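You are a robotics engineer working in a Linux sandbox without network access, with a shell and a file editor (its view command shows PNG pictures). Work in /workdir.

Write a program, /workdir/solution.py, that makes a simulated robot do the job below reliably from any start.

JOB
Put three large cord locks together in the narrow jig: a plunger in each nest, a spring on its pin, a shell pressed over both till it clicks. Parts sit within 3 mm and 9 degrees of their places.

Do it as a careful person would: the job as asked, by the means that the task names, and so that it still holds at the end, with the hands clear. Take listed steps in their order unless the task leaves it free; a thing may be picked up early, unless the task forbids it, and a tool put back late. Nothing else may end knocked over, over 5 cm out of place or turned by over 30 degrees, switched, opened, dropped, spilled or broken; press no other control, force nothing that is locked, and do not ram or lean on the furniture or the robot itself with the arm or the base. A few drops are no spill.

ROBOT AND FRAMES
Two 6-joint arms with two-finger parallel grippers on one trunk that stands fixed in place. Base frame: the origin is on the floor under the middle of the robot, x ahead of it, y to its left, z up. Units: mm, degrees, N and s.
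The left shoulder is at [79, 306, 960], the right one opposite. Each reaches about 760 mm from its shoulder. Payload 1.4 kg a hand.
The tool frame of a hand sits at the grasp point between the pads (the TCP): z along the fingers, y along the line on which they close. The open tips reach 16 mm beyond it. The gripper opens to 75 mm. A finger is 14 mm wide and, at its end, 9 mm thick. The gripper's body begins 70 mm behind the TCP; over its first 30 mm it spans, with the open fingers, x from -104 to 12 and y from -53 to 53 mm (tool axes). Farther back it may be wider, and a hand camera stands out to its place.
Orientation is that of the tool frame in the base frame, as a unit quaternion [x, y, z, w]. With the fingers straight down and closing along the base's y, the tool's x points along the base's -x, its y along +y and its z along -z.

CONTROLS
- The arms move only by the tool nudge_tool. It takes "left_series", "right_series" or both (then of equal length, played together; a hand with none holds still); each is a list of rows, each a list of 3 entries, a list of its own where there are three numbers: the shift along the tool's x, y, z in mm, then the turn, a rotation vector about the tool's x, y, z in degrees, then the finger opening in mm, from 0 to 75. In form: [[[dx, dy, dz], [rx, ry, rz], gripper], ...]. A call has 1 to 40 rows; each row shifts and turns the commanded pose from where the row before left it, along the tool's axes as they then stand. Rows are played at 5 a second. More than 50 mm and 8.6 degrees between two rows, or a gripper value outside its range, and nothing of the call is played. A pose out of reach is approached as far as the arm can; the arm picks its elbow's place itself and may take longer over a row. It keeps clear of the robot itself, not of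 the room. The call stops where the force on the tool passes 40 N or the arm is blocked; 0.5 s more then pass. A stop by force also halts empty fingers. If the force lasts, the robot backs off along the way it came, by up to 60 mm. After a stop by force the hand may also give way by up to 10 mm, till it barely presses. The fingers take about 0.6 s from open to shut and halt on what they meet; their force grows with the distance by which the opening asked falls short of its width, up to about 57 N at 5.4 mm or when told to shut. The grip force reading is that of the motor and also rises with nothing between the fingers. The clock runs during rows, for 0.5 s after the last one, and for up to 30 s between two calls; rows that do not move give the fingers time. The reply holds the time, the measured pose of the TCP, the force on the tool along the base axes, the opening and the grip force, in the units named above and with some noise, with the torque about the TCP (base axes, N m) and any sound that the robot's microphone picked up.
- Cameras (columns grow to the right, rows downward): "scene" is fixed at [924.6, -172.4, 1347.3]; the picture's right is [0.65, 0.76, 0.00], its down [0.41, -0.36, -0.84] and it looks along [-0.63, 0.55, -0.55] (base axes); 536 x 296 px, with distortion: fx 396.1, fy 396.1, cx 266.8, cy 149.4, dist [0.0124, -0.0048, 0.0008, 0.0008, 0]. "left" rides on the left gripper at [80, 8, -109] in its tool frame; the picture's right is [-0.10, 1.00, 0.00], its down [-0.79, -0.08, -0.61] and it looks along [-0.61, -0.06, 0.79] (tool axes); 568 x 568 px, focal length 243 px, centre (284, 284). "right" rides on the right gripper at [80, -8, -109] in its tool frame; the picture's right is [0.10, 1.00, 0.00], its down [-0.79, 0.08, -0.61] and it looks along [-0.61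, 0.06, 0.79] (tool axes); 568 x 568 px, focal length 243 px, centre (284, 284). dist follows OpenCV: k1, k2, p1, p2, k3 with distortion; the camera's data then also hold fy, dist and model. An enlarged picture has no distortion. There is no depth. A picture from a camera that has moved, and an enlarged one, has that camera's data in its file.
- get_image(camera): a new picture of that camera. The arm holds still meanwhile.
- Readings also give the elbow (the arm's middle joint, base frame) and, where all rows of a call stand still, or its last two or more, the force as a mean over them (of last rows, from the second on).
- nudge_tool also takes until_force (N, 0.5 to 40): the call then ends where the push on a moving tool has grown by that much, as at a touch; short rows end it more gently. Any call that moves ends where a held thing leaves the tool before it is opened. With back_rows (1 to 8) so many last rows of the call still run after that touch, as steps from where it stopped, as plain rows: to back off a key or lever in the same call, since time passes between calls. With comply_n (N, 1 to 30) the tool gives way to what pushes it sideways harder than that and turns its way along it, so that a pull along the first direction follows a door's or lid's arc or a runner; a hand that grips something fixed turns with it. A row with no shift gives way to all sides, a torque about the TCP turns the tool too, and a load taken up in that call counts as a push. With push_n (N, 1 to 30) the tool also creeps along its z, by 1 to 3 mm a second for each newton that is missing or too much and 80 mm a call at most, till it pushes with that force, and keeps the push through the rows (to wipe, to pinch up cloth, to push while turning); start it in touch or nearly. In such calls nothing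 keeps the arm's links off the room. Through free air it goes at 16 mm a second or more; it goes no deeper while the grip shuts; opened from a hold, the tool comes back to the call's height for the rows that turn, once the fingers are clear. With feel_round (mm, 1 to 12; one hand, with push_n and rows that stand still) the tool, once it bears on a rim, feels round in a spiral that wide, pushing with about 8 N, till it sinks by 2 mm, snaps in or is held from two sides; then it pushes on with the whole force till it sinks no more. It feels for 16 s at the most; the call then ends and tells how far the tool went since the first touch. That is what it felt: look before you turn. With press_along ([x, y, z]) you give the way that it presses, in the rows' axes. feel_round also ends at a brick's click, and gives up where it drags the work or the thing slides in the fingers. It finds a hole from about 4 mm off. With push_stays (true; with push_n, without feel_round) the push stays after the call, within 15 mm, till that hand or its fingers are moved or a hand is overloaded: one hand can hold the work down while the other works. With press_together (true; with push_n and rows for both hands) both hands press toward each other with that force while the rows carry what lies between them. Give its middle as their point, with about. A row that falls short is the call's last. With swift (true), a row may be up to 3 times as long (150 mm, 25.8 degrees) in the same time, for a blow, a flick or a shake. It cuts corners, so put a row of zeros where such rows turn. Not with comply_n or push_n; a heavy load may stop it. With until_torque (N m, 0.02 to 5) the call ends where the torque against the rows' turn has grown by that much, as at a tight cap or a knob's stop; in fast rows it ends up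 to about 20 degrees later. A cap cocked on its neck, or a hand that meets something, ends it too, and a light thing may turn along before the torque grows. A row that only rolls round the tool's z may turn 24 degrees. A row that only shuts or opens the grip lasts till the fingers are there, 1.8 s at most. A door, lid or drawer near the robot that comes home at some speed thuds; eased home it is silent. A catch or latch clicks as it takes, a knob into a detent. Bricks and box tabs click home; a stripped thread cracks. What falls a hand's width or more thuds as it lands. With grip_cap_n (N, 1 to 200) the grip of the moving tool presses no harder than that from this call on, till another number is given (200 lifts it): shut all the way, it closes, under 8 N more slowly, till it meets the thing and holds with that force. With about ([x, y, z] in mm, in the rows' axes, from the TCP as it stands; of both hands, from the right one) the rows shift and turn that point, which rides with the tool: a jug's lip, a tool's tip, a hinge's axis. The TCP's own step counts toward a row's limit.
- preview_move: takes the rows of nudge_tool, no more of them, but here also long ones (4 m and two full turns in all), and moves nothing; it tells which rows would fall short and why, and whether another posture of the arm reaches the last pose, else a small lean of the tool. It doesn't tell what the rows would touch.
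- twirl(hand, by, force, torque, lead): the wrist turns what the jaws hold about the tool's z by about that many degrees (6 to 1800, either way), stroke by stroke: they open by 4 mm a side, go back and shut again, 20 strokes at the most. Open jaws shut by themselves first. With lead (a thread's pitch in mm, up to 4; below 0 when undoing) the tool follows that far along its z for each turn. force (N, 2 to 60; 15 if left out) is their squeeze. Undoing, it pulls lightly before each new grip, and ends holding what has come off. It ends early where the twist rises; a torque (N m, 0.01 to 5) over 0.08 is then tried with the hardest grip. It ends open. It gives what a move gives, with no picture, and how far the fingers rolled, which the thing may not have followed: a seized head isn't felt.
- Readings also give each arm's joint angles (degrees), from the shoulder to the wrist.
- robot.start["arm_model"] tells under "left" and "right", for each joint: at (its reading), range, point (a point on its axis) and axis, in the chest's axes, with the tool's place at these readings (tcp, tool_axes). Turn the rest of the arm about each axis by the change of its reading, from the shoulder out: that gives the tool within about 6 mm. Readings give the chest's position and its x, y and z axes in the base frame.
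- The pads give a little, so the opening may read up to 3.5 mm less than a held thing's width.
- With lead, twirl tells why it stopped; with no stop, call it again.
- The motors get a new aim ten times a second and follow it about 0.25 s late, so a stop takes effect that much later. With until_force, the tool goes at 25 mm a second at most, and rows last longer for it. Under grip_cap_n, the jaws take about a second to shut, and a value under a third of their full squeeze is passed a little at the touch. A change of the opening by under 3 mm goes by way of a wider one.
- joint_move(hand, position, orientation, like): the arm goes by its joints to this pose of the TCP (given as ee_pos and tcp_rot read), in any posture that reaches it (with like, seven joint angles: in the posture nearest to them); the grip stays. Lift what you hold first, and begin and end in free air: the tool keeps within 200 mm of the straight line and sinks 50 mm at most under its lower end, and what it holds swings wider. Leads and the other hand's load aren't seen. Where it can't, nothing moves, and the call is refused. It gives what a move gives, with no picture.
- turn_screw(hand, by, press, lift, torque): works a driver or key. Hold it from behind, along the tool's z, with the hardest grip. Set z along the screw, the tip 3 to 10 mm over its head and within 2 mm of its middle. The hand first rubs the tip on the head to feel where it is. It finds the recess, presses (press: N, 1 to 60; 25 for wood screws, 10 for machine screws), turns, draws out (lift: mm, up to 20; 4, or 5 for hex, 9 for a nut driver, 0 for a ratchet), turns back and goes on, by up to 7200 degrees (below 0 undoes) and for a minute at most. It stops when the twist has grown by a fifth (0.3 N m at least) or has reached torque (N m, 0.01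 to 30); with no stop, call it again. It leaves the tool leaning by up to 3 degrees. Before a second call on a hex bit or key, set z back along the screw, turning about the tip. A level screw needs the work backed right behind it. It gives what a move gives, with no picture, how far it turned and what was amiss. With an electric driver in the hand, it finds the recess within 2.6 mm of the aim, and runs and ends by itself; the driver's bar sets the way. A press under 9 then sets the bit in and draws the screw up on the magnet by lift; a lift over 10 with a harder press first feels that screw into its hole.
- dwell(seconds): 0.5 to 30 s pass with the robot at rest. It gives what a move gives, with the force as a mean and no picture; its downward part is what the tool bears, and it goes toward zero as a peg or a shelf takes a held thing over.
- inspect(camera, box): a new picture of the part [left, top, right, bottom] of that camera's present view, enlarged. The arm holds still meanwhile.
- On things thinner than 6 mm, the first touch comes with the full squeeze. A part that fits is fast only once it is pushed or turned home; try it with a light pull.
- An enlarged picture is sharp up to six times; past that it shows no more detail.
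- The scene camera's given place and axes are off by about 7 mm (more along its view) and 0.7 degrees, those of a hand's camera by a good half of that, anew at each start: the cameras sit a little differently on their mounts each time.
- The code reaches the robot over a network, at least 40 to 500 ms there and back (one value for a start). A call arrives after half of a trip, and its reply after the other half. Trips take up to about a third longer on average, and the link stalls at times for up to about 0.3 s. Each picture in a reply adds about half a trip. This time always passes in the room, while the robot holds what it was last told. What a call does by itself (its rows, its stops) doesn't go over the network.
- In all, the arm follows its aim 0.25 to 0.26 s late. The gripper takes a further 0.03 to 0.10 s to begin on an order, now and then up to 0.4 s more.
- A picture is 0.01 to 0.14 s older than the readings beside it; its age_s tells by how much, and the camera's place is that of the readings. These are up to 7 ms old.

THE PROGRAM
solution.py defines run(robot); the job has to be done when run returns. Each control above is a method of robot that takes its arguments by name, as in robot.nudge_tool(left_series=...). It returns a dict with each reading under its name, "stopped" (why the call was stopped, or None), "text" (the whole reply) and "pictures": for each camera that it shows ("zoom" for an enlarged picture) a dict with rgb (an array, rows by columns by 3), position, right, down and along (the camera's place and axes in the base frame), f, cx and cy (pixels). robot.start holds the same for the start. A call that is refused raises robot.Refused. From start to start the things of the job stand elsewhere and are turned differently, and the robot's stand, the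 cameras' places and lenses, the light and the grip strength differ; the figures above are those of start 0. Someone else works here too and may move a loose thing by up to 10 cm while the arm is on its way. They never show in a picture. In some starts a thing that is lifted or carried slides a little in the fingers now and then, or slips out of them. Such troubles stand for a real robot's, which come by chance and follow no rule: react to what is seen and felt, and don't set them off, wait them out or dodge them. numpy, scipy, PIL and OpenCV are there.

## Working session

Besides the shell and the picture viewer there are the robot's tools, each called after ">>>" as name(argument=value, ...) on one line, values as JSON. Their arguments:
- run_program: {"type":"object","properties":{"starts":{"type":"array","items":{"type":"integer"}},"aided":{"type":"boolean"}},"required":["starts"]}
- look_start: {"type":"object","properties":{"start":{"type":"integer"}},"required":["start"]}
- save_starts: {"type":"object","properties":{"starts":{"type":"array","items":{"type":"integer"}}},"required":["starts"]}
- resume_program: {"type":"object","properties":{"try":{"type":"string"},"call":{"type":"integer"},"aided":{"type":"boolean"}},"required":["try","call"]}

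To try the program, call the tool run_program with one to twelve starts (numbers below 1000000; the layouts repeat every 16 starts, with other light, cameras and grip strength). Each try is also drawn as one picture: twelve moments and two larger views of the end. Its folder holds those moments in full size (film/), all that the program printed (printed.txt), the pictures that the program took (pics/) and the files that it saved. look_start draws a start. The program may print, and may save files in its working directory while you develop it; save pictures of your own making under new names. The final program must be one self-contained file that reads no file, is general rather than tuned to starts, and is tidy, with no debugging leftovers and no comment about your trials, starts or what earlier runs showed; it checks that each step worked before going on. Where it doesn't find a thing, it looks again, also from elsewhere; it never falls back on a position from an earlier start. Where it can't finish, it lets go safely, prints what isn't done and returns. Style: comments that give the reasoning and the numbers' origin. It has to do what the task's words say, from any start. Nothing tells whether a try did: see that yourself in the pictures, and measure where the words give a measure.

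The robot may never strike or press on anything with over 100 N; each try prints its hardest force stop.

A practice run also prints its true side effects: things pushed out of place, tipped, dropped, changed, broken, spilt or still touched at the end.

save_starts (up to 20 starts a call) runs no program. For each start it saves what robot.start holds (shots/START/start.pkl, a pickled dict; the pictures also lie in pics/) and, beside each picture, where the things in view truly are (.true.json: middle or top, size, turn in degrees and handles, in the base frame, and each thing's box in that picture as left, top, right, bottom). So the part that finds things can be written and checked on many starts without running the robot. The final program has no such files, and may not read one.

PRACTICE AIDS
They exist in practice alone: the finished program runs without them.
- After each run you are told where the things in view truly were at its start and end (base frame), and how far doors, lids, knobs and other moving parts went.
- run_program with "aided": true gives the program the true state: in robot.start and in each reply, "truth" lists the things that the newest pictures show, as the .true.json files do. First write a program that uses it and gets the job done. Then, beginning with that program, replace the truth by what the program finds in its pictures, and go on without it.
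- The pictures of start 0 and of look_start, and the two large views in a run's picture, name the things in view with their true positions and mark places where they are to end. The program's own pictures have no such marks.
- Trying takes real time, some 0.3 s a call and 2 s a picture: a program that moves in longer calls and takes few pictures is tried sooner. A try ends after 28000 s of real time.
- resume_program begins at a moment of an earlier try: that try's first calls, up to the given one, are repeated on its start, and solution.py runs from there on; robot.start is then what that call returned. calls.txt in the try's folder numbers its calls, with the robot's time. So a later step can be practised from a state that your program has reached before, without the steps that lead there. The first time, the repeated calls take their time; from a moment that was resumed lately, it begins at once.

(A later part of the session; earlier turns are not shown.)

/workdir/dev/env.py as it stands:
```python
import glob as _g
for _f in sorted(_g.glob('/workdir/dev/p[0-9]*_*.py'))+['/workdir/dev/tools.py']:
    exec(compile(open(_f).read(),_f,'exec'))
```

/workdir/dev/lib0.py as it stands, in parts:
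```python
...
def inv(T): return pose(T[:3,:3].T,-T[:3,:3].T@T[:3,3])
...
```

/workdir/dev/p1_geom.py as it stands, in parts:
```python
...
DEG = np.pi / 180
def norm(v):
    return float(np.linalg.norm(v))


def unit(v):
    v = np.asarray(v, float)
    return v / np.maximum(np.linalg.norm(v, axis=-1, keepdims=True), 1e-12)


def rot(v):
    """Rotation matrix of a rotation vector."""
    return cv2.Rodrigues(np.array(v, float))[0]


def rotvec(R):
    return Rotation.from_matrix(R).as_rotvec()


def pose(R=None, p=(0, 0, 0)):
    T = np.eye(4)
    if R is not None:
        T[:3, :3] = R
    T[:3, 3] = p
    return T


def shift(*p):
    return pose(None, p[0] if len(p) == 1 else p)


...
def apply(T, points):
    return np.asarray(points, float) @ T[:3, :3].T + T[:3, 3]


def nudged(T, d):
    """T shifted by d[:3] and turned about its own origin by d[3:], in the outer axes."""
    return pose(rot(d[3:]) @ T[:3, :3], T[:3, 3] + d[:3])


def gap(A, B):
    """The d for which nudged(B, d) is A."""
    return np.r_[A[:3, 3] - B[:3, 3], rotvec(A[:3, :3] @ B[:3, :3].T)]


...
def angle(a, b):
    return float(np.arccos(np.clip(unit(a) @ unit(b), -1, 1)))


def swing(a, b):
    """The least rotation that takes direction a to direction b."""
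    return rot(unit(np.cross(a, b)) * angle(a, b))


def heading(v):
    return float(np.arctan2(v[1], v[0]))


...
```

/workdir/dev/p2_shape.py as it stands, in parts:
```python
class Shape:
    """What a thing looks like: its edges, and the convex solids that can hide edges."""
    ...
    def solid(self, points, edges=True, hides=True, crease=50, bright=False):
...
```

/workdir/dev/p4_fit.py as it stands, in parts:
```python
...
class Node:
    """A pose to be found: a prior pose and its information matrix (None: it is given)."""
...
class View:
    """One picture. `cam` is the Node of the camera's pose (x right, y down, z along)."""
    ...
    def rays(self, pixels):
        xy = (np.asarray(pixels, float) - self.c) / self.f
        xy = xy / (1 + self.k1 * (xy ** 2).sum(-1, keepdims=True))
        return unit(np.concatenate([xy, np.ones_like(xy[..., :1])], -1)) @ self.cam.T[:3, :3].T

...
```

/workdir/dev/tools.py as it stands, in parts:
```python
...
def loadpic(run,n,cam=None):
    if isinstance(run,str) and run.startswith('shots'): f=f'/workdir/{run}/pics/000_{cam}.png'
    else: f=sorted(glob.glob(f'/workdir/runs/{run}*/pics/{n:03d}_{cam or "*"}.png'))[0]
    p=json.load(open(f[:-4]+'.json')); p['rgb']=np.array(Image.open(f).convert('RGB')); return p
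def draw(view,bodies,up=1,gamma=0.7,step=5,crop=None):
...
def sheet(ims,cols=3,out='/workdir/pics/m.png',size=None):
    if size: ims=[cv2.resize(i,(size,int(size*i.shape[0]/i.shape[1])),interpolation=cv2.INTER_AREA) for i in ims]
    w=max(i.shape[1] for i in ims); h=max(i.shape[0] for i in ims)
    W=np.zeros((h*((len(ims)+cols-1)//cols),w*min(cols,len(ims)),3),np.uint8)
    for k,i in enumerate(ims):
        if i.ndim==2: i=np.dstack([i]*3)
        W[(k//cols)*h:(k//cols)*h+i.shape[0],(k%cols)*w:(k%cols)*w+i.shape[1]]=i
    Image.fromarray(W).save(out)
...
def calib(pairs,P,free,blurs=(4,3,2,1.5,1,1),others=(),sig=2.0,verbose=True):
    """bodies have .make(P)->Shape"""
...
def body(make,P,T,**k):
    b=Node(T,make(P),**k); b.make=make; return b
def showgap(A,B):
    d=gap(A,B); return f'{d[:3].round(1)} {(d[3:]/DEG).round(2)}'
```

View /workdir/pics/m.png

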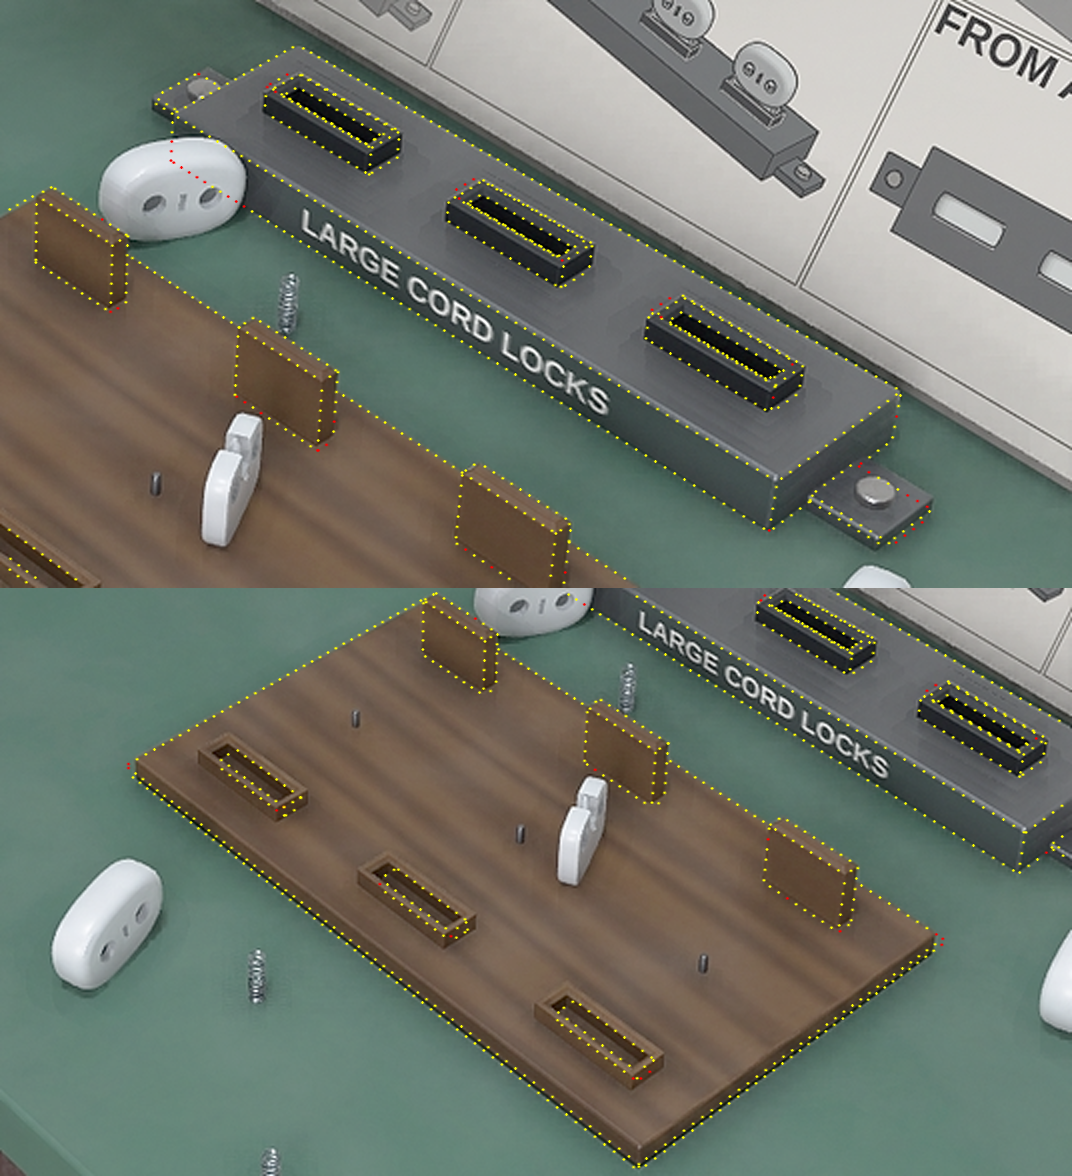

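```bash
cd /workdir/dev; cat > p5_kin.py <<'E'
# ----------------------------------------------------------------------------
# Arm kinematics.
# ----------------------------------------------------------------------------
JOINTS = [0, 1, 3, 4, 5, 6]                   # the third of the seven readings is no joint


def read_pose(reply, hand):
    return pose(Rotation.from_quat(reply[hand + '_tcp_rot']).as_matrix(), reply[hand + '_ee_pos'])


def screw(axis, point, by):
    R = rot(axis * by)
    return pose(R, point - R @ point)


class Chain:
    """An arm: base turn, three parallel pitch joints, then two wrist joints whose axes meet."""

    def __init__(self, start, hand):
        model = start['arm_model'][hand]
        chest = pose(Rotation.from_matrix(np.array(start['chest axes']).T).as_matrix(),
                     start['chest position'])
        at = np.array(model['at'])[JOINTS] * DEG
        axes = unit(np.array(model['axis'])[JOINTS]) @ chest[:3, :3].T
        points = apply(chest, np.array(model['point'])[JOINTS])
        self.limits = np.array(model['range'])[JOINTS] * DEG
        # Undo the readings to get the axes at zero.
        undo = np.eye(4)
        self.axes, self.points = np.zeros((6, 3)), np.zeros((6, 3))
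        for k in range(6):
            self.axes[k], self.points[k] = undo[:3, :3] @ axes[k], apply(undo, points[k])
            undo = screw(self.axes[k], self.points[k], -at[k]) @ undo
        tool = pose(Rotation.from_matrix(np.array(model['tool_axes']).T).as_matrix(), model['tcp'])
        self.tool = undo @ chest @ tool
        # The wrist's centre, and the arm's plane at zero with (out, up) as its coordinates.
        self.wrist = self.points[4] + self.axes[4] * ((self.points[5] - self.points[4]) @ self.axes[4])
        self.out = unit(np.cross(self.axes[1], Z))
        self.flat = [complex((p - self.points[0]) @ self.out, p[2])
                     for p in (*self.points[1:4], self.wrist)]

    def links(self, q):
        frames = [np.eye(4)]
        for k in range(6):
            frames.append(frames[-1] @ screw(self.axes[k], self.points[k], q[k]))
        return frames

    def forward(self, q):
        return self.links(q)[6] @ self.tool

    def jacobian(self, q):
        """The tool's shift and turn (base axes) per radian of each joint."""
        frames = self.links(q)
        tcp = (frames[6] @ self.tool)[:3, 3]
        axes = np.array([F[:3, :3] @ a for F, a in zip(frames, self.axes)])
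        points = np.array([apply(F, p) for F, p in zip(frames, self.points)])
        return np.c_[np.cross(axes, tcp - points), axes].T

    def skeleton(self, q):
        """Shoulder, elbow, forearm's end, wrist centre and TCP."""
        F = self.links(q)
        return np.array([apply(F[k], self.points[k]) for k in (1, 2, 3)]
                        + [apply(F[6], self.wrist), (F[6] @ self.tool)[:3, 3]])

    def inverse(self, T):
        """Joint angles (elbow up) for tool poses (..., 4, 4), and their least distance from a limit.

        That distance is negative out of reach.
        """
        D = np.asarray(T) @ inv(self.tool)
        wrist = D[..., :3, :3] @ self.wrist + D[..., :3, 3]
        dx, dy = wrist[..., 0] - self.points[0, 0], wrist[..., 1] - self.points[0, 1]
        turn = np.angle((dx + 1j * dy) * np.exp(-1j * heading(self.out)))
        c, s = np.cos(turn)[..., None], np.sin(turn)[..., None]
        out = c * self.out + s * np.cross(Z, self.out)
        side = np.cross(Z, out)
        roll_axis = D[..., :3, :3] @ self.axes[5]
        # At zero the roll axis lies along the pitch axis: the fifth angle is the one between them.
        start = self.axes[5] @ self.axes[1]
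        q5 = np.arccos(np.clip((roll_axis * side).sum(-1) * np.sign(start), -1, 1))
        bend_axis = unit(np.cross(side * np.sign(start), roll_axis))
        bend0 = complex(self.axes[4] @ self.out, self.axes[4, 2])
        pitch = -np.angle(((bend_axis * out).sum(-1) + 1j * bend_axis[..., 2]) / bend0)
        turned = D[..., :3, :3] @ self.axes[4]
        q6 = np.arctan2((np.cross(bend_axis, turned) * roll_axis).sum(-1), (bend_axis * turned).sum(-1))
        shoulder, elbow, fore, centre = self.flat
        span = np.hypot(dx, dy) + 1j * wrist[..., 2] - (centre - fore) * np.exp(-1j * pitch) - shoulder
        a, b, d = abs(elbow - shoulder), abs(fore - elbow), np.abs(span)
        cos_bend = (d * d - a * a - b * b) / (2 * a * b)
        bend = np.arccos(np.clip(cos_bend, -1, 1))
        upper = np.angle(span) + np.arctan2(b * np.sin(bend), a + b * np.cos(bend))
        q2 = np.angle(elbow - shoulder) - upper
        q3 = np.angle(fore - elbow) - (upper - bend) - q2
        q = np.stack([turn * np.sign(self.axes[0, 2]), q2, q3, pitch - q2 - q3, q5, q6], -1)
        q = (q + np.pi) % (2 * np.pi) - np.pi
        room = np.minimum(q - self.limits[:, 0], self.limits[:, 1] - q).min(-1)
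        return q, np.where(cos_bend > 1, (a + b - d) / a - 0.04, room)


E
cat > t2.py <<'E'
from env import *
st,log=pickle.load(open(glob.glob('/workdir/runs/004*/log.pkl')[0],'rb'))
for h in('left','right'):
    c=Chain(st,h); print(c.axes,c.points,c.tool,c.flat,apply(inv(c.tool),c.wrist))
    for n,name,k,r in log[::(7 if h=='left' else 70)]:
        if 'time' not in r: continue
        q=np.array(r[h+'_joint angles'])[JOINTS]*DEG; T=read_pose(r,h)
        qi,m=c.inverse(T)
        print(showgap(c.forward(q),T),(qi-q)/DEG,m/DEG, showgap(c.forward(qi),T))
E
python3 t2.py
```

```text
[[ 0.  0. -1.]
 [ 0.  1.  0.]
 [ 0.  1. -0.]
 [ 0.  1. -0.]
 [-1.  0.  0.]
 [ 0.  1.  0.]] [[  60.06  300.09  919.  ]
 [  80.08  300.08  959.9 ]
 [  80.04  300.04 1223.87]
 [  20.05  300.07 1468.9 ]
 [ -19.44  300.17 1542.91]
 [  20.08  264.86 1542.84]] [[   1.      0.     -0.     64.04]
 [  -0.     -0.     -1.    133.88]
 [  -0.      1.     -0.   1542.8 ]
 [   0.      0.      0.      1.  ]] [(20.020239640113715+959.9j), (19.984262744706072+1223.8738375796047j), (-40.006307444470174+1468.8996959337283j), (-39.97099235418402+1542.9060406233743j)] [ -44.01    0.08 -166.27]
[ 0.  -0.3 -0.4] [ 0.04  0.09 -0.05] [-0.11 -0.05 -0.04  0.01 -0.07 -0.05] 15.68782281476229 [ 0.  0. -0.] [-0.01 -0.01 -0.  ]
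[[ 0.  0.  1.]
 [ 0.  1.  0.]
 [ 0.  1.  0.]
 [ 0.  1. -0.]
 [ 1. -0.  0.]
 [ 0.  1.  0.]] [[  59.94 -299.91  919.  ]
 [  79.95 -299.92  959.9 ]
 [  79.95 -299.92 1223.89]
 [  19.91 -299.92 1468.93]
 [ -19.53 -299.91 1542.97]
 [  19.98 -264.65 1542.99]] [[   1.      0.      0.     64.  ]
 [  -0.      0.      1.   -133.59]
 [   0.     -1.      0.   1543.01]
 [   0.      0.      0.      1.  ]] [(20.012495391739446+959.9j), (20.007308763388238+1223.8862874602532j), (-40.02832680772504+1468.9307167615839j), (-39.96506609927035+1542.9687089650422j)] [ -43.99    0.02 -166.34]
[ 0.3  0.1 -0.1] [ 0.1  -0.07  0.03] [ 0.02  0.06 -0.09  0.16  0.02  0.05] 9.235988376747159 [ 0. -0. -0.] [-0.01 -0.   -0.  ]
```

```bash
cd /workdir/dev; cat > t2.py <<'E'
from env import *
st,log=pickle.load(open(glob.glob('/workdir/runs/004*/log.pkl')[0],'rb'))
h='left';c=Chain(st,h)
for n,name,k,r in [l for l in log if 'time' in l[3]][::7]:
        q=np.array(r[h+'_joint angles'])[JOINTS]*DEG; T=read_pose(r,h)
        qi,m=c.inverse(T)
        print(showgap(c.forward(q),T),(qi-q)/DEG,round(m/DEG), showgap(c.forward(qi),T))
for n,name,k,r in log:
    if name=='nudge_tool' and len(r['text'].split('\n'))>21: print(n,r['text'].split('\n')[:2],[l for l in r['text'].split('\n') if not l.startswith(('left_','right_','chest','time'))])
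E
python3 t2.py | cut -c1-330 | head -20
```

```text
[ 0.  -0.3 -0.4] [ 0.04  0.09 -0.05] [-0.11 -0.05 -0.04  0.01 -0.07 -0.05] 16 [ 0.  0. -0.] [-0.01 -0.01 -0.  ]
[-0.3 -0.3 -0.4] [-0.03  0.08 -0.02] [-0.03 -0.06 -0.   -0.02  0.02 -0.02] 36 [-0.  0. -0.] [-0.01 -0.    0.  ]
[-0.1 -0.4 -0.3] [-0.09  0.07  0.04] [-0.02 -0.05  0.03 -0.05  0.08 -0.06] 22 [ 0.1  0.  -0. ] [-0.01 -0.    0.  ]
[-0.   0.3 -0.1] [-0.01 -0.01  0.02] [ 0.03  0.03 -0.08  0.06  0.    0.01] 0 [ 0.  0. -0.] [-0.01 -0.    0.  ]
[ 0.3 -0.1 -0. ] [ 0.02 -0.05  0.  ] [-0.04 -0.04  0.04  0.03 -0.06 -0.02] 38 [-0.  0. -0.] [-0.01 -0.   -0.  ]
[ 0.1 -0.2 -0.1] [-0.01 -0.08 -0.04] [-0.04  0.06 -0.1   0.11 -0.01 -0.  ] 0 [ 0.  0. -0.] [-0.01 -0.    0.  ]
[ 0.2 -0.4  0.3] [ 0.01 -0.08 -0.15] [-0.07  0.08 -0.07  0.05  0.02  0.09] 17 [ 0.  0. -0.] [-0.01 -0.01 -0.  ]
[-0.2  0.   0.3] [0.06 0.07 0.01] [-0.02 -0.03  0.1  -0.12 -0.08 -0.04] 1 [ 0.  0. -0.] [-0.01 -0.01  0.  ]
1 ['time: 1.7', 'left_ee_pos: [326.8, 399.3, 962.9]'] ["left joints allow a turn about the tool's z of: [100.0, -140.0]"]
4 ['time: 3.7', 'left_ee_pos: [326.8, 399.2, 962.9]'] ["left joints allow a turn about the tool's z of: [100.0, -140.0]"]
7 ['time: 5.8', 'left_ee_pos: [326.8, 399.2, 963.0]'] ["left joints allow a turn about the tool's z of: [100.0, -140.0]"]
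10 ['time: 7.9', 'left_ee_pos: [326.8, 399.2, 963.0]'] ["left joints allow a turn about the tool's z of: [100.0, -140.0]"]
13 ['time: 9.9', 'left_ee_pos: [326.8, 399.2, 963.0]'] ["left joints allow a turn about the tool's z of: [100.0, -140.0]"]
```

```bash
cd /workdir/dev; cat > x_bot.py <<'E'
import time, pickle
def down(yaw,tilt=0,side=0):
    c,s=np.cos(yaw*DEG),np.sin(yaw*DEG)
    x=np.array([c,s,0]); z=np.array([0,0,-1.]); y=np.cross(z,x)
    return np.c_[x,y,z]@rot([0,tilt*DEG,0])@rot([side*DEG,0,0])
class Bot:
    def __init__(s,robot):
        s.r=robot; s.last=robot.start; s.log=[]; s.w={'left':75,'right':75}; s.n=0; s.tag=''
        s.ch={h:Chain(robot.start,h) for h in('left','right')}
    def call(s,name,**k):
        r=getattr(s.r,name)(**k); s.n+=1
        if 'time' in r: s.last=r
        s.log.append((s.n,name,s.tag,k,dict(r),{a:b for a,b in s.last.items() if a not in('pictures','text','arm_model')}))
        return r
    def T(s,h): return read_pose(s.last,h)
    def path(s,h,Ts,w=None,hold=1,**k):
        if w is not None: s.w[h]=w
        A=s.T(h); rows=[]
        for B in Ts:
            D=inv(A)@B; rows.append([D[:3,3].tolist(),(rotvec(D[:3,:3])/DEG).tolist(),s.w[h]]); A=B
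        rows+=[[[0,0,0],[0,0,0],s.w[h]]]*hold
        for i in range(0,len(rows),40):
            r=s.call('nudge_tool',**{h+'_series':rows[i:i+40]},**k)
            if r['stopped']: print('STOP',s.n,r['stopped']); break
        return r
    def go(s,h,T,step=30,astep=6,**k):
        A=s.T(h); d=gap(T,A); n=int(max(1,np.ceil(norm(d[:3])/step),np.ceil(norm(d[3:])/DEG/astep)))
        return s.path(h,[nudged(A,d*(i+1)/n) for i in range(n)],**k)
    def jgo(s,h,T,zmin=850,**k):
        c=s.ch[h]; q0=c.inverse(s.T(h))[0]; q1=c.inverse(T)[0]
        n=2
        while True:
            Ts=[c.forward(q0+(q1-q0)*i/n) for i in range(n+1)]
            if all(norm(gap(a,b)[:3])<35 and norm(gap(a,b)[3:])<7.5*DEG for a,b in zip(Ts,Ts[1:])): break
            n+=1
        return s.path(h,Ts[1:],**k)
    def zoom(s,cam,P,mag=6):
        p=s.campose(cam); d=np.asarray(P,float)-p['position']; z=d@p['along']
        u=p['cx']+p['f']*(d@p['right'])/z; v=p['cy']+p['f']*(d@p['down'])/z
        W,H=(536,296) if cam=='scene' else (568,568)
        a,b=W/mag/2,H/mag/2
        u=np.clip(u,a,W-a); v=np.clip(v,b,H-b)
        return s.call('inspect',camera=cam,box=[int(u-a),int(v-b),int(u+a),int(v+b)])
    def campose(s,cam):
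        p=dict(s.r.start['pictures'][cam])
        if cam!='scene':
            D=s.T(cam)@inv(read_pose(s.r.start,cam))
            p['position']=D[:3,:3]@p['position']+D[:3,3]
            for k in('right','down','along'): p[k]=D[:3,:3]@p[k]
        return p
    def save(s): pickle.dump((s.r.start,s.log),open('log.pkl','wb'))
E
cat > e2.py <<'E'
def run(robot):
    b=Bot(robot); rng=np.random.default_rng(0)
    J=np.array([580,-3,760.]); B=np.array([488,-95,750.]); n=unit([1,1,0]); home={h:b.T(h) for h in b.ch}
    b.tag='scene'
    for P in(J,B): b.zoom('scene',P,mag=3.5)
    # fingers from the side
    b.tag='fing'
    b.jgo('right',pose(down(235,-35),[330,-160,880])); 
    for yaw,w in((150,6),(195,6),(240,6),(150,40)):
        b.jgo('left',pose(down(yaw,0),[440,60,880]),w=w,hold=3); b.zoom('right',[440,60,905],mag=3); b.zoom('right',[440,60,880],mag=6); b.zoom('scene',[440,60,920],mag=4)
    b.call('get_image',camera='right')
    b.jgo('left',home['left'],w=75)
    for h in('right','left'):
        b.tag='kin'; k=0
        while k<14:
            R=down(rng.uniform(60,300),rng.uniform(-40,10),rng.uniform(-35,35))
            if R[2,2]>-0.7: continue
            P=(J+B)/2+np.r_[rng.uniform(-60,60,2),0]
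            T=pose(R,P-R@unit([-80,0,109])*rng.uniform(90,170))
            if T[2,3]<830 or (T[:3,3]-J)@n>-30 or b.ch[h].inverse(T)[1]<4*DEG: continue
            k+=1; b.jgo(h,T); b.call('get_image',camera=h); b.zoom(h,(J+B)/2,mag=1.8)
        b.tag='play'
        T=pose(down(200 if h=='right' else 150,-20),[500,-50,830]); print(b.ch[h].inverse(T))
        b.jgo(h,T); b.zoom(h,J,mag=3)
        for ax in range(3):
            for s in(3,3,-3,-3,-3,3):
                b.go(h,shift(np.eye(3)[ax]*s)@b.T(h)); b.zoom(h,J,mag=3)
        b.tag='shell'; P=np.array([488,16,746.])
        for yaw,tilt in([(225,-10),(225,-35),(150,-15)] if h=='right' else [(135,-10),(70,-10),(190,-30)]):
            R=down(yaw,tilt); T=pose(R,P-R@unit([-80,0,109])*85); T[2,3]=max(T[2,3],805)
            print(h,yaw,b.ch[h].inverse(T)[1]/DEG)
            if b.ch[h].inverse(T)[1]>0:
                b.jgo(h,T); b.zoom(h,P,mag=6); b.zoom(h,P,mag=2)
        b.jgo(h,shift(0,0,60)@b.T(h)); b.jgo(h,pose(down(180),[300,-350 if h=='right' else 350,1000]))
    b.save()
E
cat p1_geom.py p5_kin.py x_bot.py e2.py > ../solution.py
```

```text
(no output)
```

>>> run_program(starts=[6])

```text
start 6: the program ran to its end; ended at 186 s after 203 calls; force stops 1, the hardest at 40 N; side effects: none; picture: runs/005_start6/film.png
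truly, at the start (base frame, mm): large lock plunger middle [645.0, -197.0, 752.0], turned 176.0 degrees; large lock plunger middle [421.0, -99.0, 761.0], turned 19.0 degrees; large lock plunger middle [429.0, 101.0, 752.0], turned -120.0 degrees; large lock shell middle [511.0, -143.0, 763.0], turned -151.0 degrees; large lock shell middle [488.0, 16.0, 746.0], turned -45.0 degrees; large lock shell middle [546.0, -28.0, 754.0], turned 73.0 degrees; leaflet middle [377.0, 483.0, 873.0], turned -45.0 degrees; buckle socket half middle [111.0, 282.0, 746.0], turned -40.0 degrees; lock parts board middle [488.0, -95.0, 756.0], turned -45.0 degrees; buckle socket half middle [176.0, 217.0, 746.0], turned -37.0 degrees; buckle socket half middle [241.0, 152.0, 746.0], turned -43.0 degrees; buckle prong half middle [176.0, 85.0, 746.0], turned -53.0 degrees; buckle prong half middle [111.0, 150.0, 746.0], turned -51.0 degrees
truly, at the end (base frame, mm): large lock plunger middle [645.0, -197.0, 752.0], turned 176.0 degrees; large lock spring middle [435.0, 63.0, 748.0], turned 81.0 degrees; large lock plunger middle [421.0, -99.0, 761.0], turned 19.0 degrees; large lock spring middle [300.0, -117.0, 748.0], turned -51.0 degrees; large lock plunger middle [429.0, 101.0, 752.0], turned -120.0 degrees; large lock spring middle [409.0, -64.0, 757.0], turned 97.0 degrees; large lock shell middle [511.0, -143.0, 763.0], turned -151.0 degrees; large lock shell middle [488.0, 16.0, 746.0], turned -45.0 degrees; large lock shell middle [546.0, -28.0, 754.0], turned 73.0 degrees; leaflet middle [377.0, 483.0, 873.0], turned -45.0 degrees; buckle socket half middle [176.0, 217.0, 746.0], turned -37.0 degrees; buckle socket half middle [111.0, 282.0, 746.0], turned -40.0 degrees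; buckle socket half middle [241.0, 152.0, 746.0], turned -43.0 degrees; buckle prong half middle [111.0, 150.0, 746.0], turned -51.0 degrees; buckle prong half middle [176.0, 85.0, 746.0], turned -53.0 degrees; lock parts board middle [488.0, -95.0, 756.0], turned -45.0 degrees
truly, parts that move: first sideboard drawer slides from 0 (shut) to 300 (open) mm: 0 at the start, 0 to 0 on the way, 0 at the end
STOP 58 stopped in row 2 (right hand): the force on the tool passed its limit at 40 N (the readings are from after the stop); the commanded pose is now the measured one
(array([0.52168773, 0.86461925, 1.18835083, 0.74437629, 1.62959128,
       0.16240327]), array(0.79151345))
right 225 37.74309170744905
right 225 63.34566323273961
right 150 23.660854783998634
(array([0.67606513, 1.26324669, 0.42495965, 1.10795305, 1.62282512,
       0.14347237]), array(0.39005307))
left 135 41.332743204439524
left 70 20.938893735692545
left 190 59.03177854509951
```

```bash
cd /workdir/dev; cat >> tools.py <<'E'
def loadlog(run):
    return pickle.load(open(glob.glob(f'/workdir/runs/{run}*/log.pkl')[0],'rb'))
def pic_of(l): return list(l[4]['pictures'].values())[0]
E
cat > t3.py <<'E'
from env import *
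st,log=loadlog('005')
for l in log[51:62]:
    if l[1]=='nudge_tool': r=l[4]; print(l[0],len(l[3]['right_series']),l[3]['right_series'][0],r['right_ee_pos'],r['right_joint angles'],r['right_ft_force'],r['stopped'])
ims=[pic_of(l)['rgb'] for l in log if l[2]=='fing' and l[1]=='inspect' and l[3]['camera']=='right']
sheet([(255*(i/255.)**.7).astype(np.uint8) for i in ims[:6]],3)
E
python3 t3.py; ls -la ../runs/005*/
```

```text
52 12 [[-2.7773846061422773, -2.80452857213254, 9.39837194022516], [-3.9760994653800554, 1.012353337681254, 4.862831384238822], 75] [504.9, -110.7, 837.6] [12.1, 58.0, 0.0, 56.0, 59.5, 61.7, 18.8] [-7.0, -0.9, 0.5] None
55 14 [[-2.0915239613327685, -0.3073021749435725, 5.079633410166252], [2.5243664791469413, -0.4346371962093795, -6.7911813692171705], 75] [546.3, -68.9, 826.2] [30.6, 74.7, 0.0, 21.3, 74.3, 95.3, -49.5] [5.0, 4.4, -2.3] None
58 7 [[3.1255013166928336, -11.798617070583532, -1.5774041507311267], [0.953711571212993, -1.3026021292615733, -5.970308489646508], 75] [548.7, -72.2, 824.5] [30.3, 74.3, 0.0, 22.5, 73.5, 95.6, -50.9] [-2.3, -1.3, 1.0] stopped in row 2 (right hand): the force on the tool passed its limit at 40 N (the readings are from after the stop); the commanded pose is now the measured one
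61 12 [[5.075199084892532, 7.009143596300191, -1.544374158815117], [-1.176587606379633, 0.31364322898583147, 6.595759393002744], 75] [471.2, -89.0, 835.9] [25.3, 66.0, 0.0, 36.1, 80.0, 89.2, 17.3] [10.1, 4.3, 0.1] None
total 115560
drwxr-xr-x 4 agent agent      4096 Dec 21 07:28 .
drwxr-xr-x 6 agent agent      4096 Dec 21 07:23 ..
-rw-r--r-- 1 agent agent      4139 Jan  1  1970 calls.txt
drwxr-xr-x 2 agent agent      4096 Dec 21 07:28 film
-rw-r--r-- 1 agent agent   1414150 Jan  1  1970 film.png
-rw-r--r-- 1 agent agent 116863801 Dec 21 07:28 log.pkl
drwxr-xr-x 2 agent agent     12288 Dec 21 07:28 pics
-rw-r--r-- 1 agent agent       552 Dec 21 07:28 printed.txt
-rw-r--r-- 1 agent agent     11351 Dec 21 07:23 solution.py
```

View /workdir/pics/m.png

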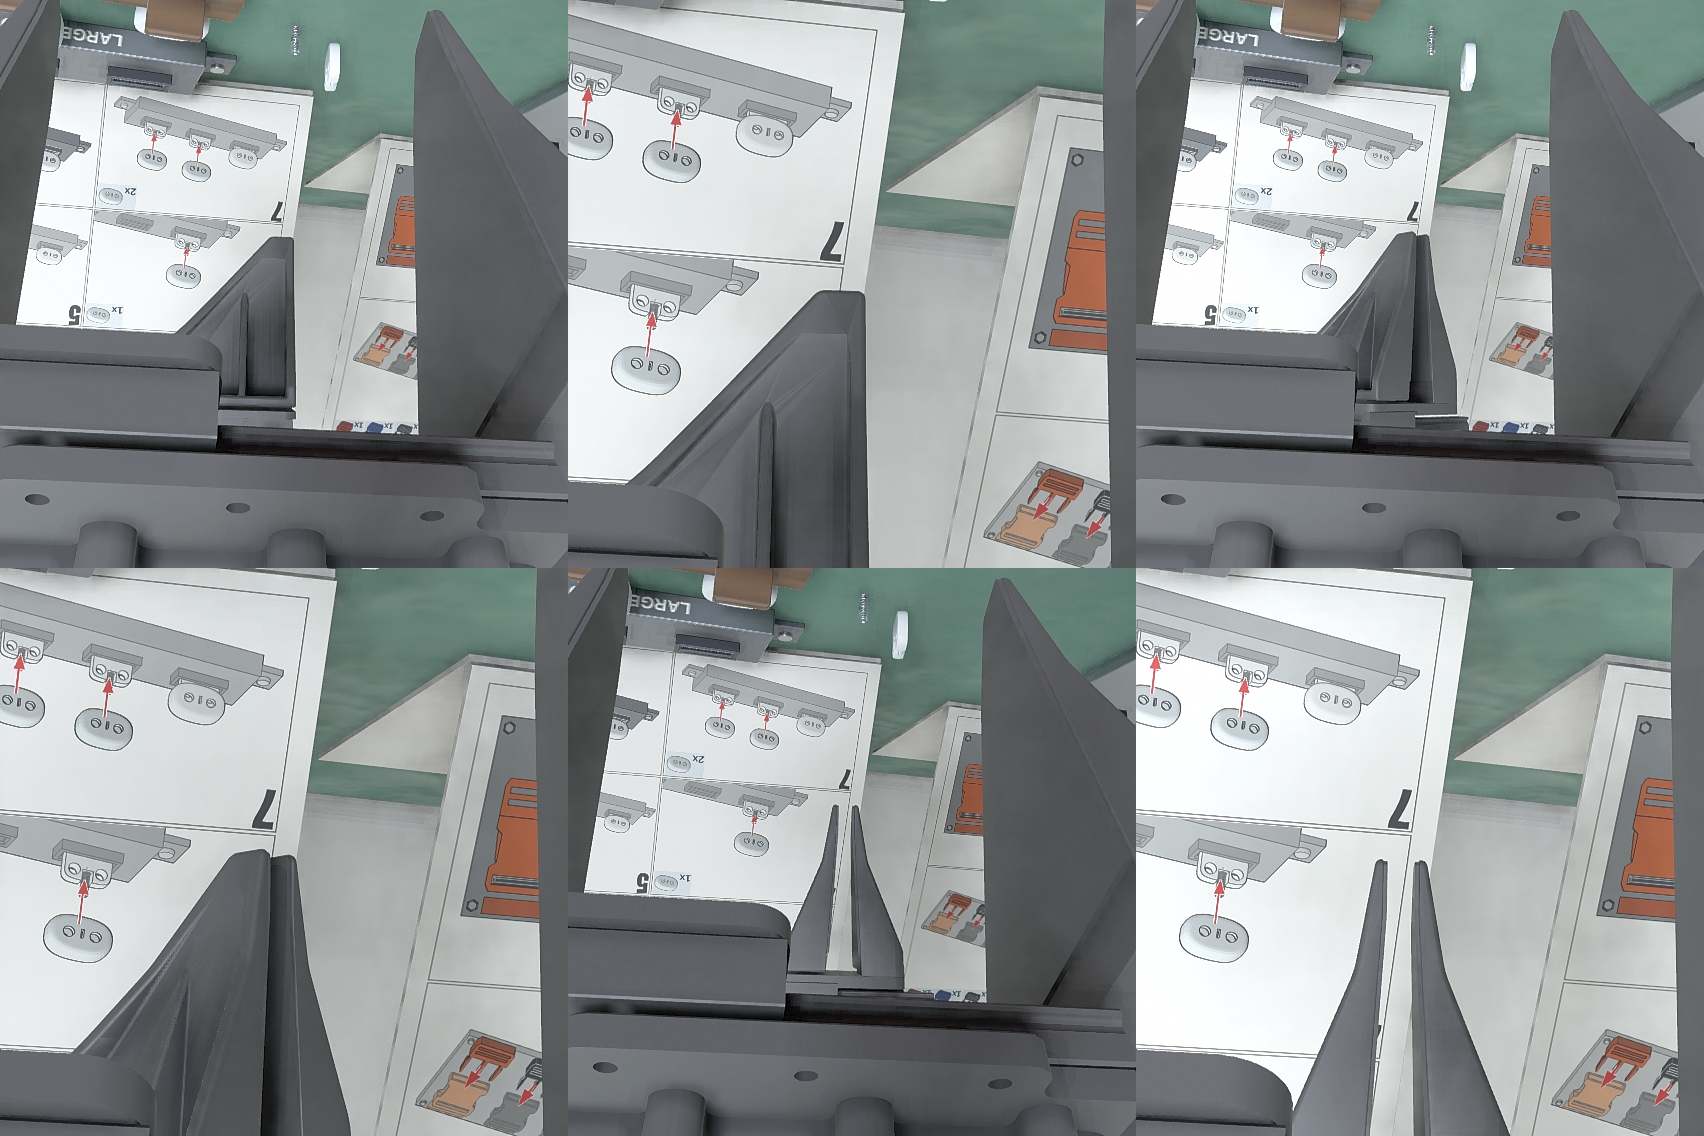

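```bash
cd /workdir/dev; cat > cal2.py <<'E'
from env import *
import functools
def fingers(P,w):
    s=Shape()
    for g in(-1,1):
        def sec(k): return box((P['xb'+k],P['xf'+k]),(g*(w/2+P['i'+k]),g*(w/2+P['o'+k])),(P['z'+k],P['z'+k]))
        s.solid(np.r_[sec('0'),sec('1')],crease=180); s.solid(np.r_[sec('1'),sec('2')],crease=180)
    s.cuts=[(np.array([-200,-200,-200]),np.array([200,200,P['z2']+4]))]
    return s
P=dict(z0=16,xf0=7,xb0=-4,i0=0,o0=2,z1=-12,xf1=7.5,xb1=-22,i1=0.3,o1=7,z2=-50,xf2=8.5,xb2=-60,i2=2.5,o2=24)
st4,log4=loadlog('004')
pairs=[];views=[]
ws={2:75.1,3:75.1,5:40,6:40,9:13,10:13,12:6,13:6,15:0,16:0}
for l in log4[:15]:
    if l[1]=='nudge_tool': print(l[3]['left_width'],l[3]['left_grip_force'])
T=read_pose(st4,'left'); cam=None
mk=functools.lru_cache(None)(lambda w:(lambda P:fingers(P,w)))
ims=[]
for n,w in ws.items():
    v=View(loadpic('004',n))
    if cam is None: cam=Node(inv(T)@v.read,mm=5,deg=0.4); print(cam.T)
    v.cam=cam; pairs.append((v,body(mk(w),P,np.eye(4))))
st,log=loadlog('005'); side=[]
for l in log:
    if l[2]=='fing' and l[1]=='inspect' and l[3]['camera']=='right':
        v=View(pic_of(l)); w=l[5]['left_width']
        if v.f<1000: c=Node(inv(read_pose(l[5],'left'))@v.read,mm=15,deg=4)
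        v.cam=c; side.append((v,body(mk(w),P,np.eye(4))))
if __name__=='__main__':
    tip=[(281,237),(1410-1136,232),(846-568,806-568)]
    for k in range(4):
        v=side[2*k][0]
        if k<3:
            a=v.rays(np.array(tip[k],float)); bb=unit(np.array([2,0,16.])-v.cam.T[:3,3]); v.cam.T[:3,:3]=swing(a,bb)@v.cam.T[:3,:3]
    for p in pairs[:1]: fit([p],blurs=(12,8,4))
    sheet([draw(v,[b]) for v,b in pairs[1::4]+side[1:6:2]],3)
E
python3 cal2.py
```

```text
75.1 0.1
40.0 0.1
13.0 0.1
6.0 0.1
0.0 43.9
[[  -0.1    -0.79   -0.61   80.5 ]
 [   1.     -0.08   -0.06    7.53]
 [  -0.     -0.61    0.79 -109.83]
 [   0.      0.      0.      1.  ]]
```

View /workdir/pics/m.png

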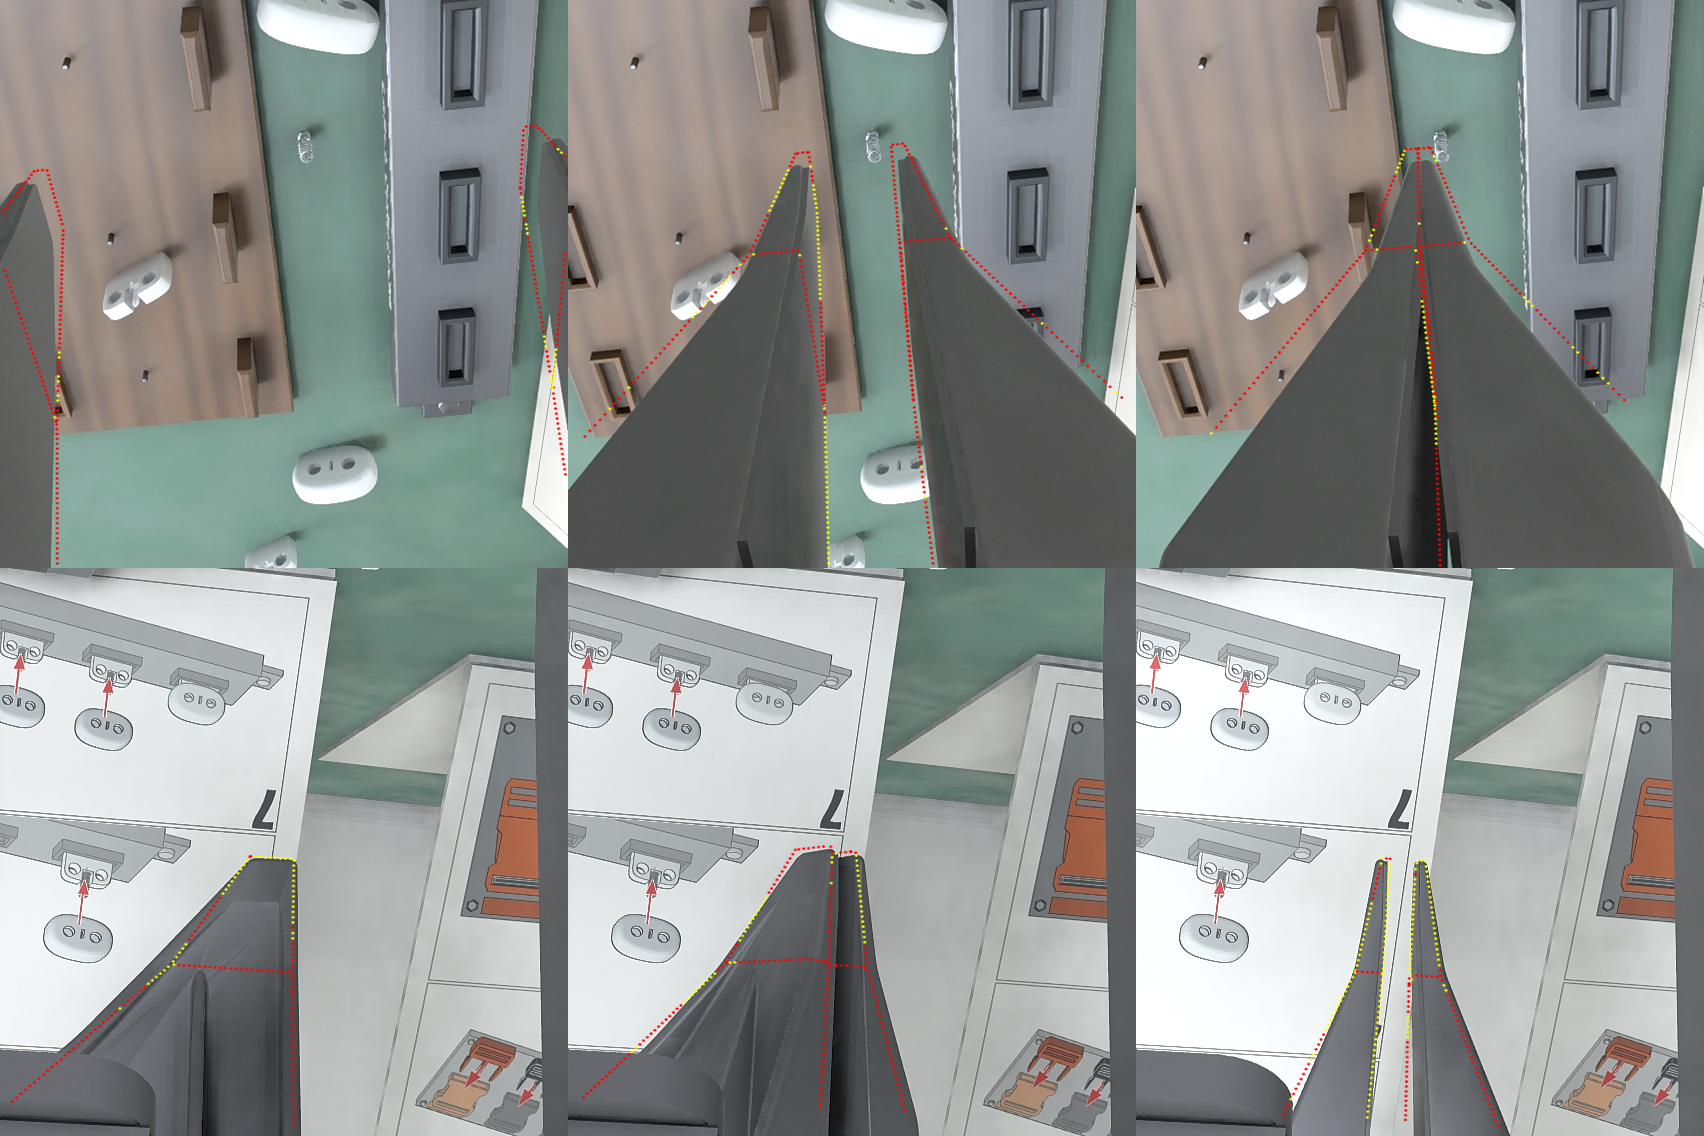

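```bash
cd /workdir/dev; python3 - <<'E'
s=open('cal2.py').read()
s=s.replace("P['z2']+4]))]","P['z2']+4])),(np.array([-200,-200,P['z1']-.3]),np.array([200,200,P['z1']+.3]))]")
s=s.replace("o2=24","o2=19").replace("z1=-12","z1=-13")
s=s[:s.index("    for p in pairs[:1]")]+'''    fit(pairs,blurs=(12,8,4))
    own=pairs[1::2]; side=side[1:6:2]
    calib(own+side,P,[k for k in P if k not in('z0','xf0','z2')],blurs=(12,8,6,4,3,2,1.5,1),sig=3)
    print(showgap(cam.T,cam.prior)); pickle.dump(P,open('c2.pkl','wb'))
    sheet([draw(v,[b]) for v,b in pairs[1::4]+side],3,size=500)
'''
open('cal2.py','w').write(s)
E
python3 cal2.py
```

```text
75.1 0.1
40.0 0.1
13.0 0.1
6.0 0.1
0.0 43.9
[[  -0.1    -0.79   -0.61   80.5 ]
 [   1.     -0.08   -0.06    7.53]
 [  -0.     -0.61    0.79 -109.83]
 [   0.      0.      0.      1.  ]]
xb0=-4.14(0.45) i0=0.03(0.05) o0=2.76(0.06) z1=-11.27(0.34) xf1=7.08(0.25) xb1=-27.77(1.57) i1=-0.13(0.07) o1=7.71(0.09) xf2=7.19(0.55) xb2=-61.75(2.88) i2=1.92(0.08) o2=23.95(0.23)
support [0.94, 0.97, 0.99, 0.95, 0.37, 0.0, 1.0, 0.97]
[-2.9 -1.3 -0.6] [ 0.09 -0.29 -0.41]
```

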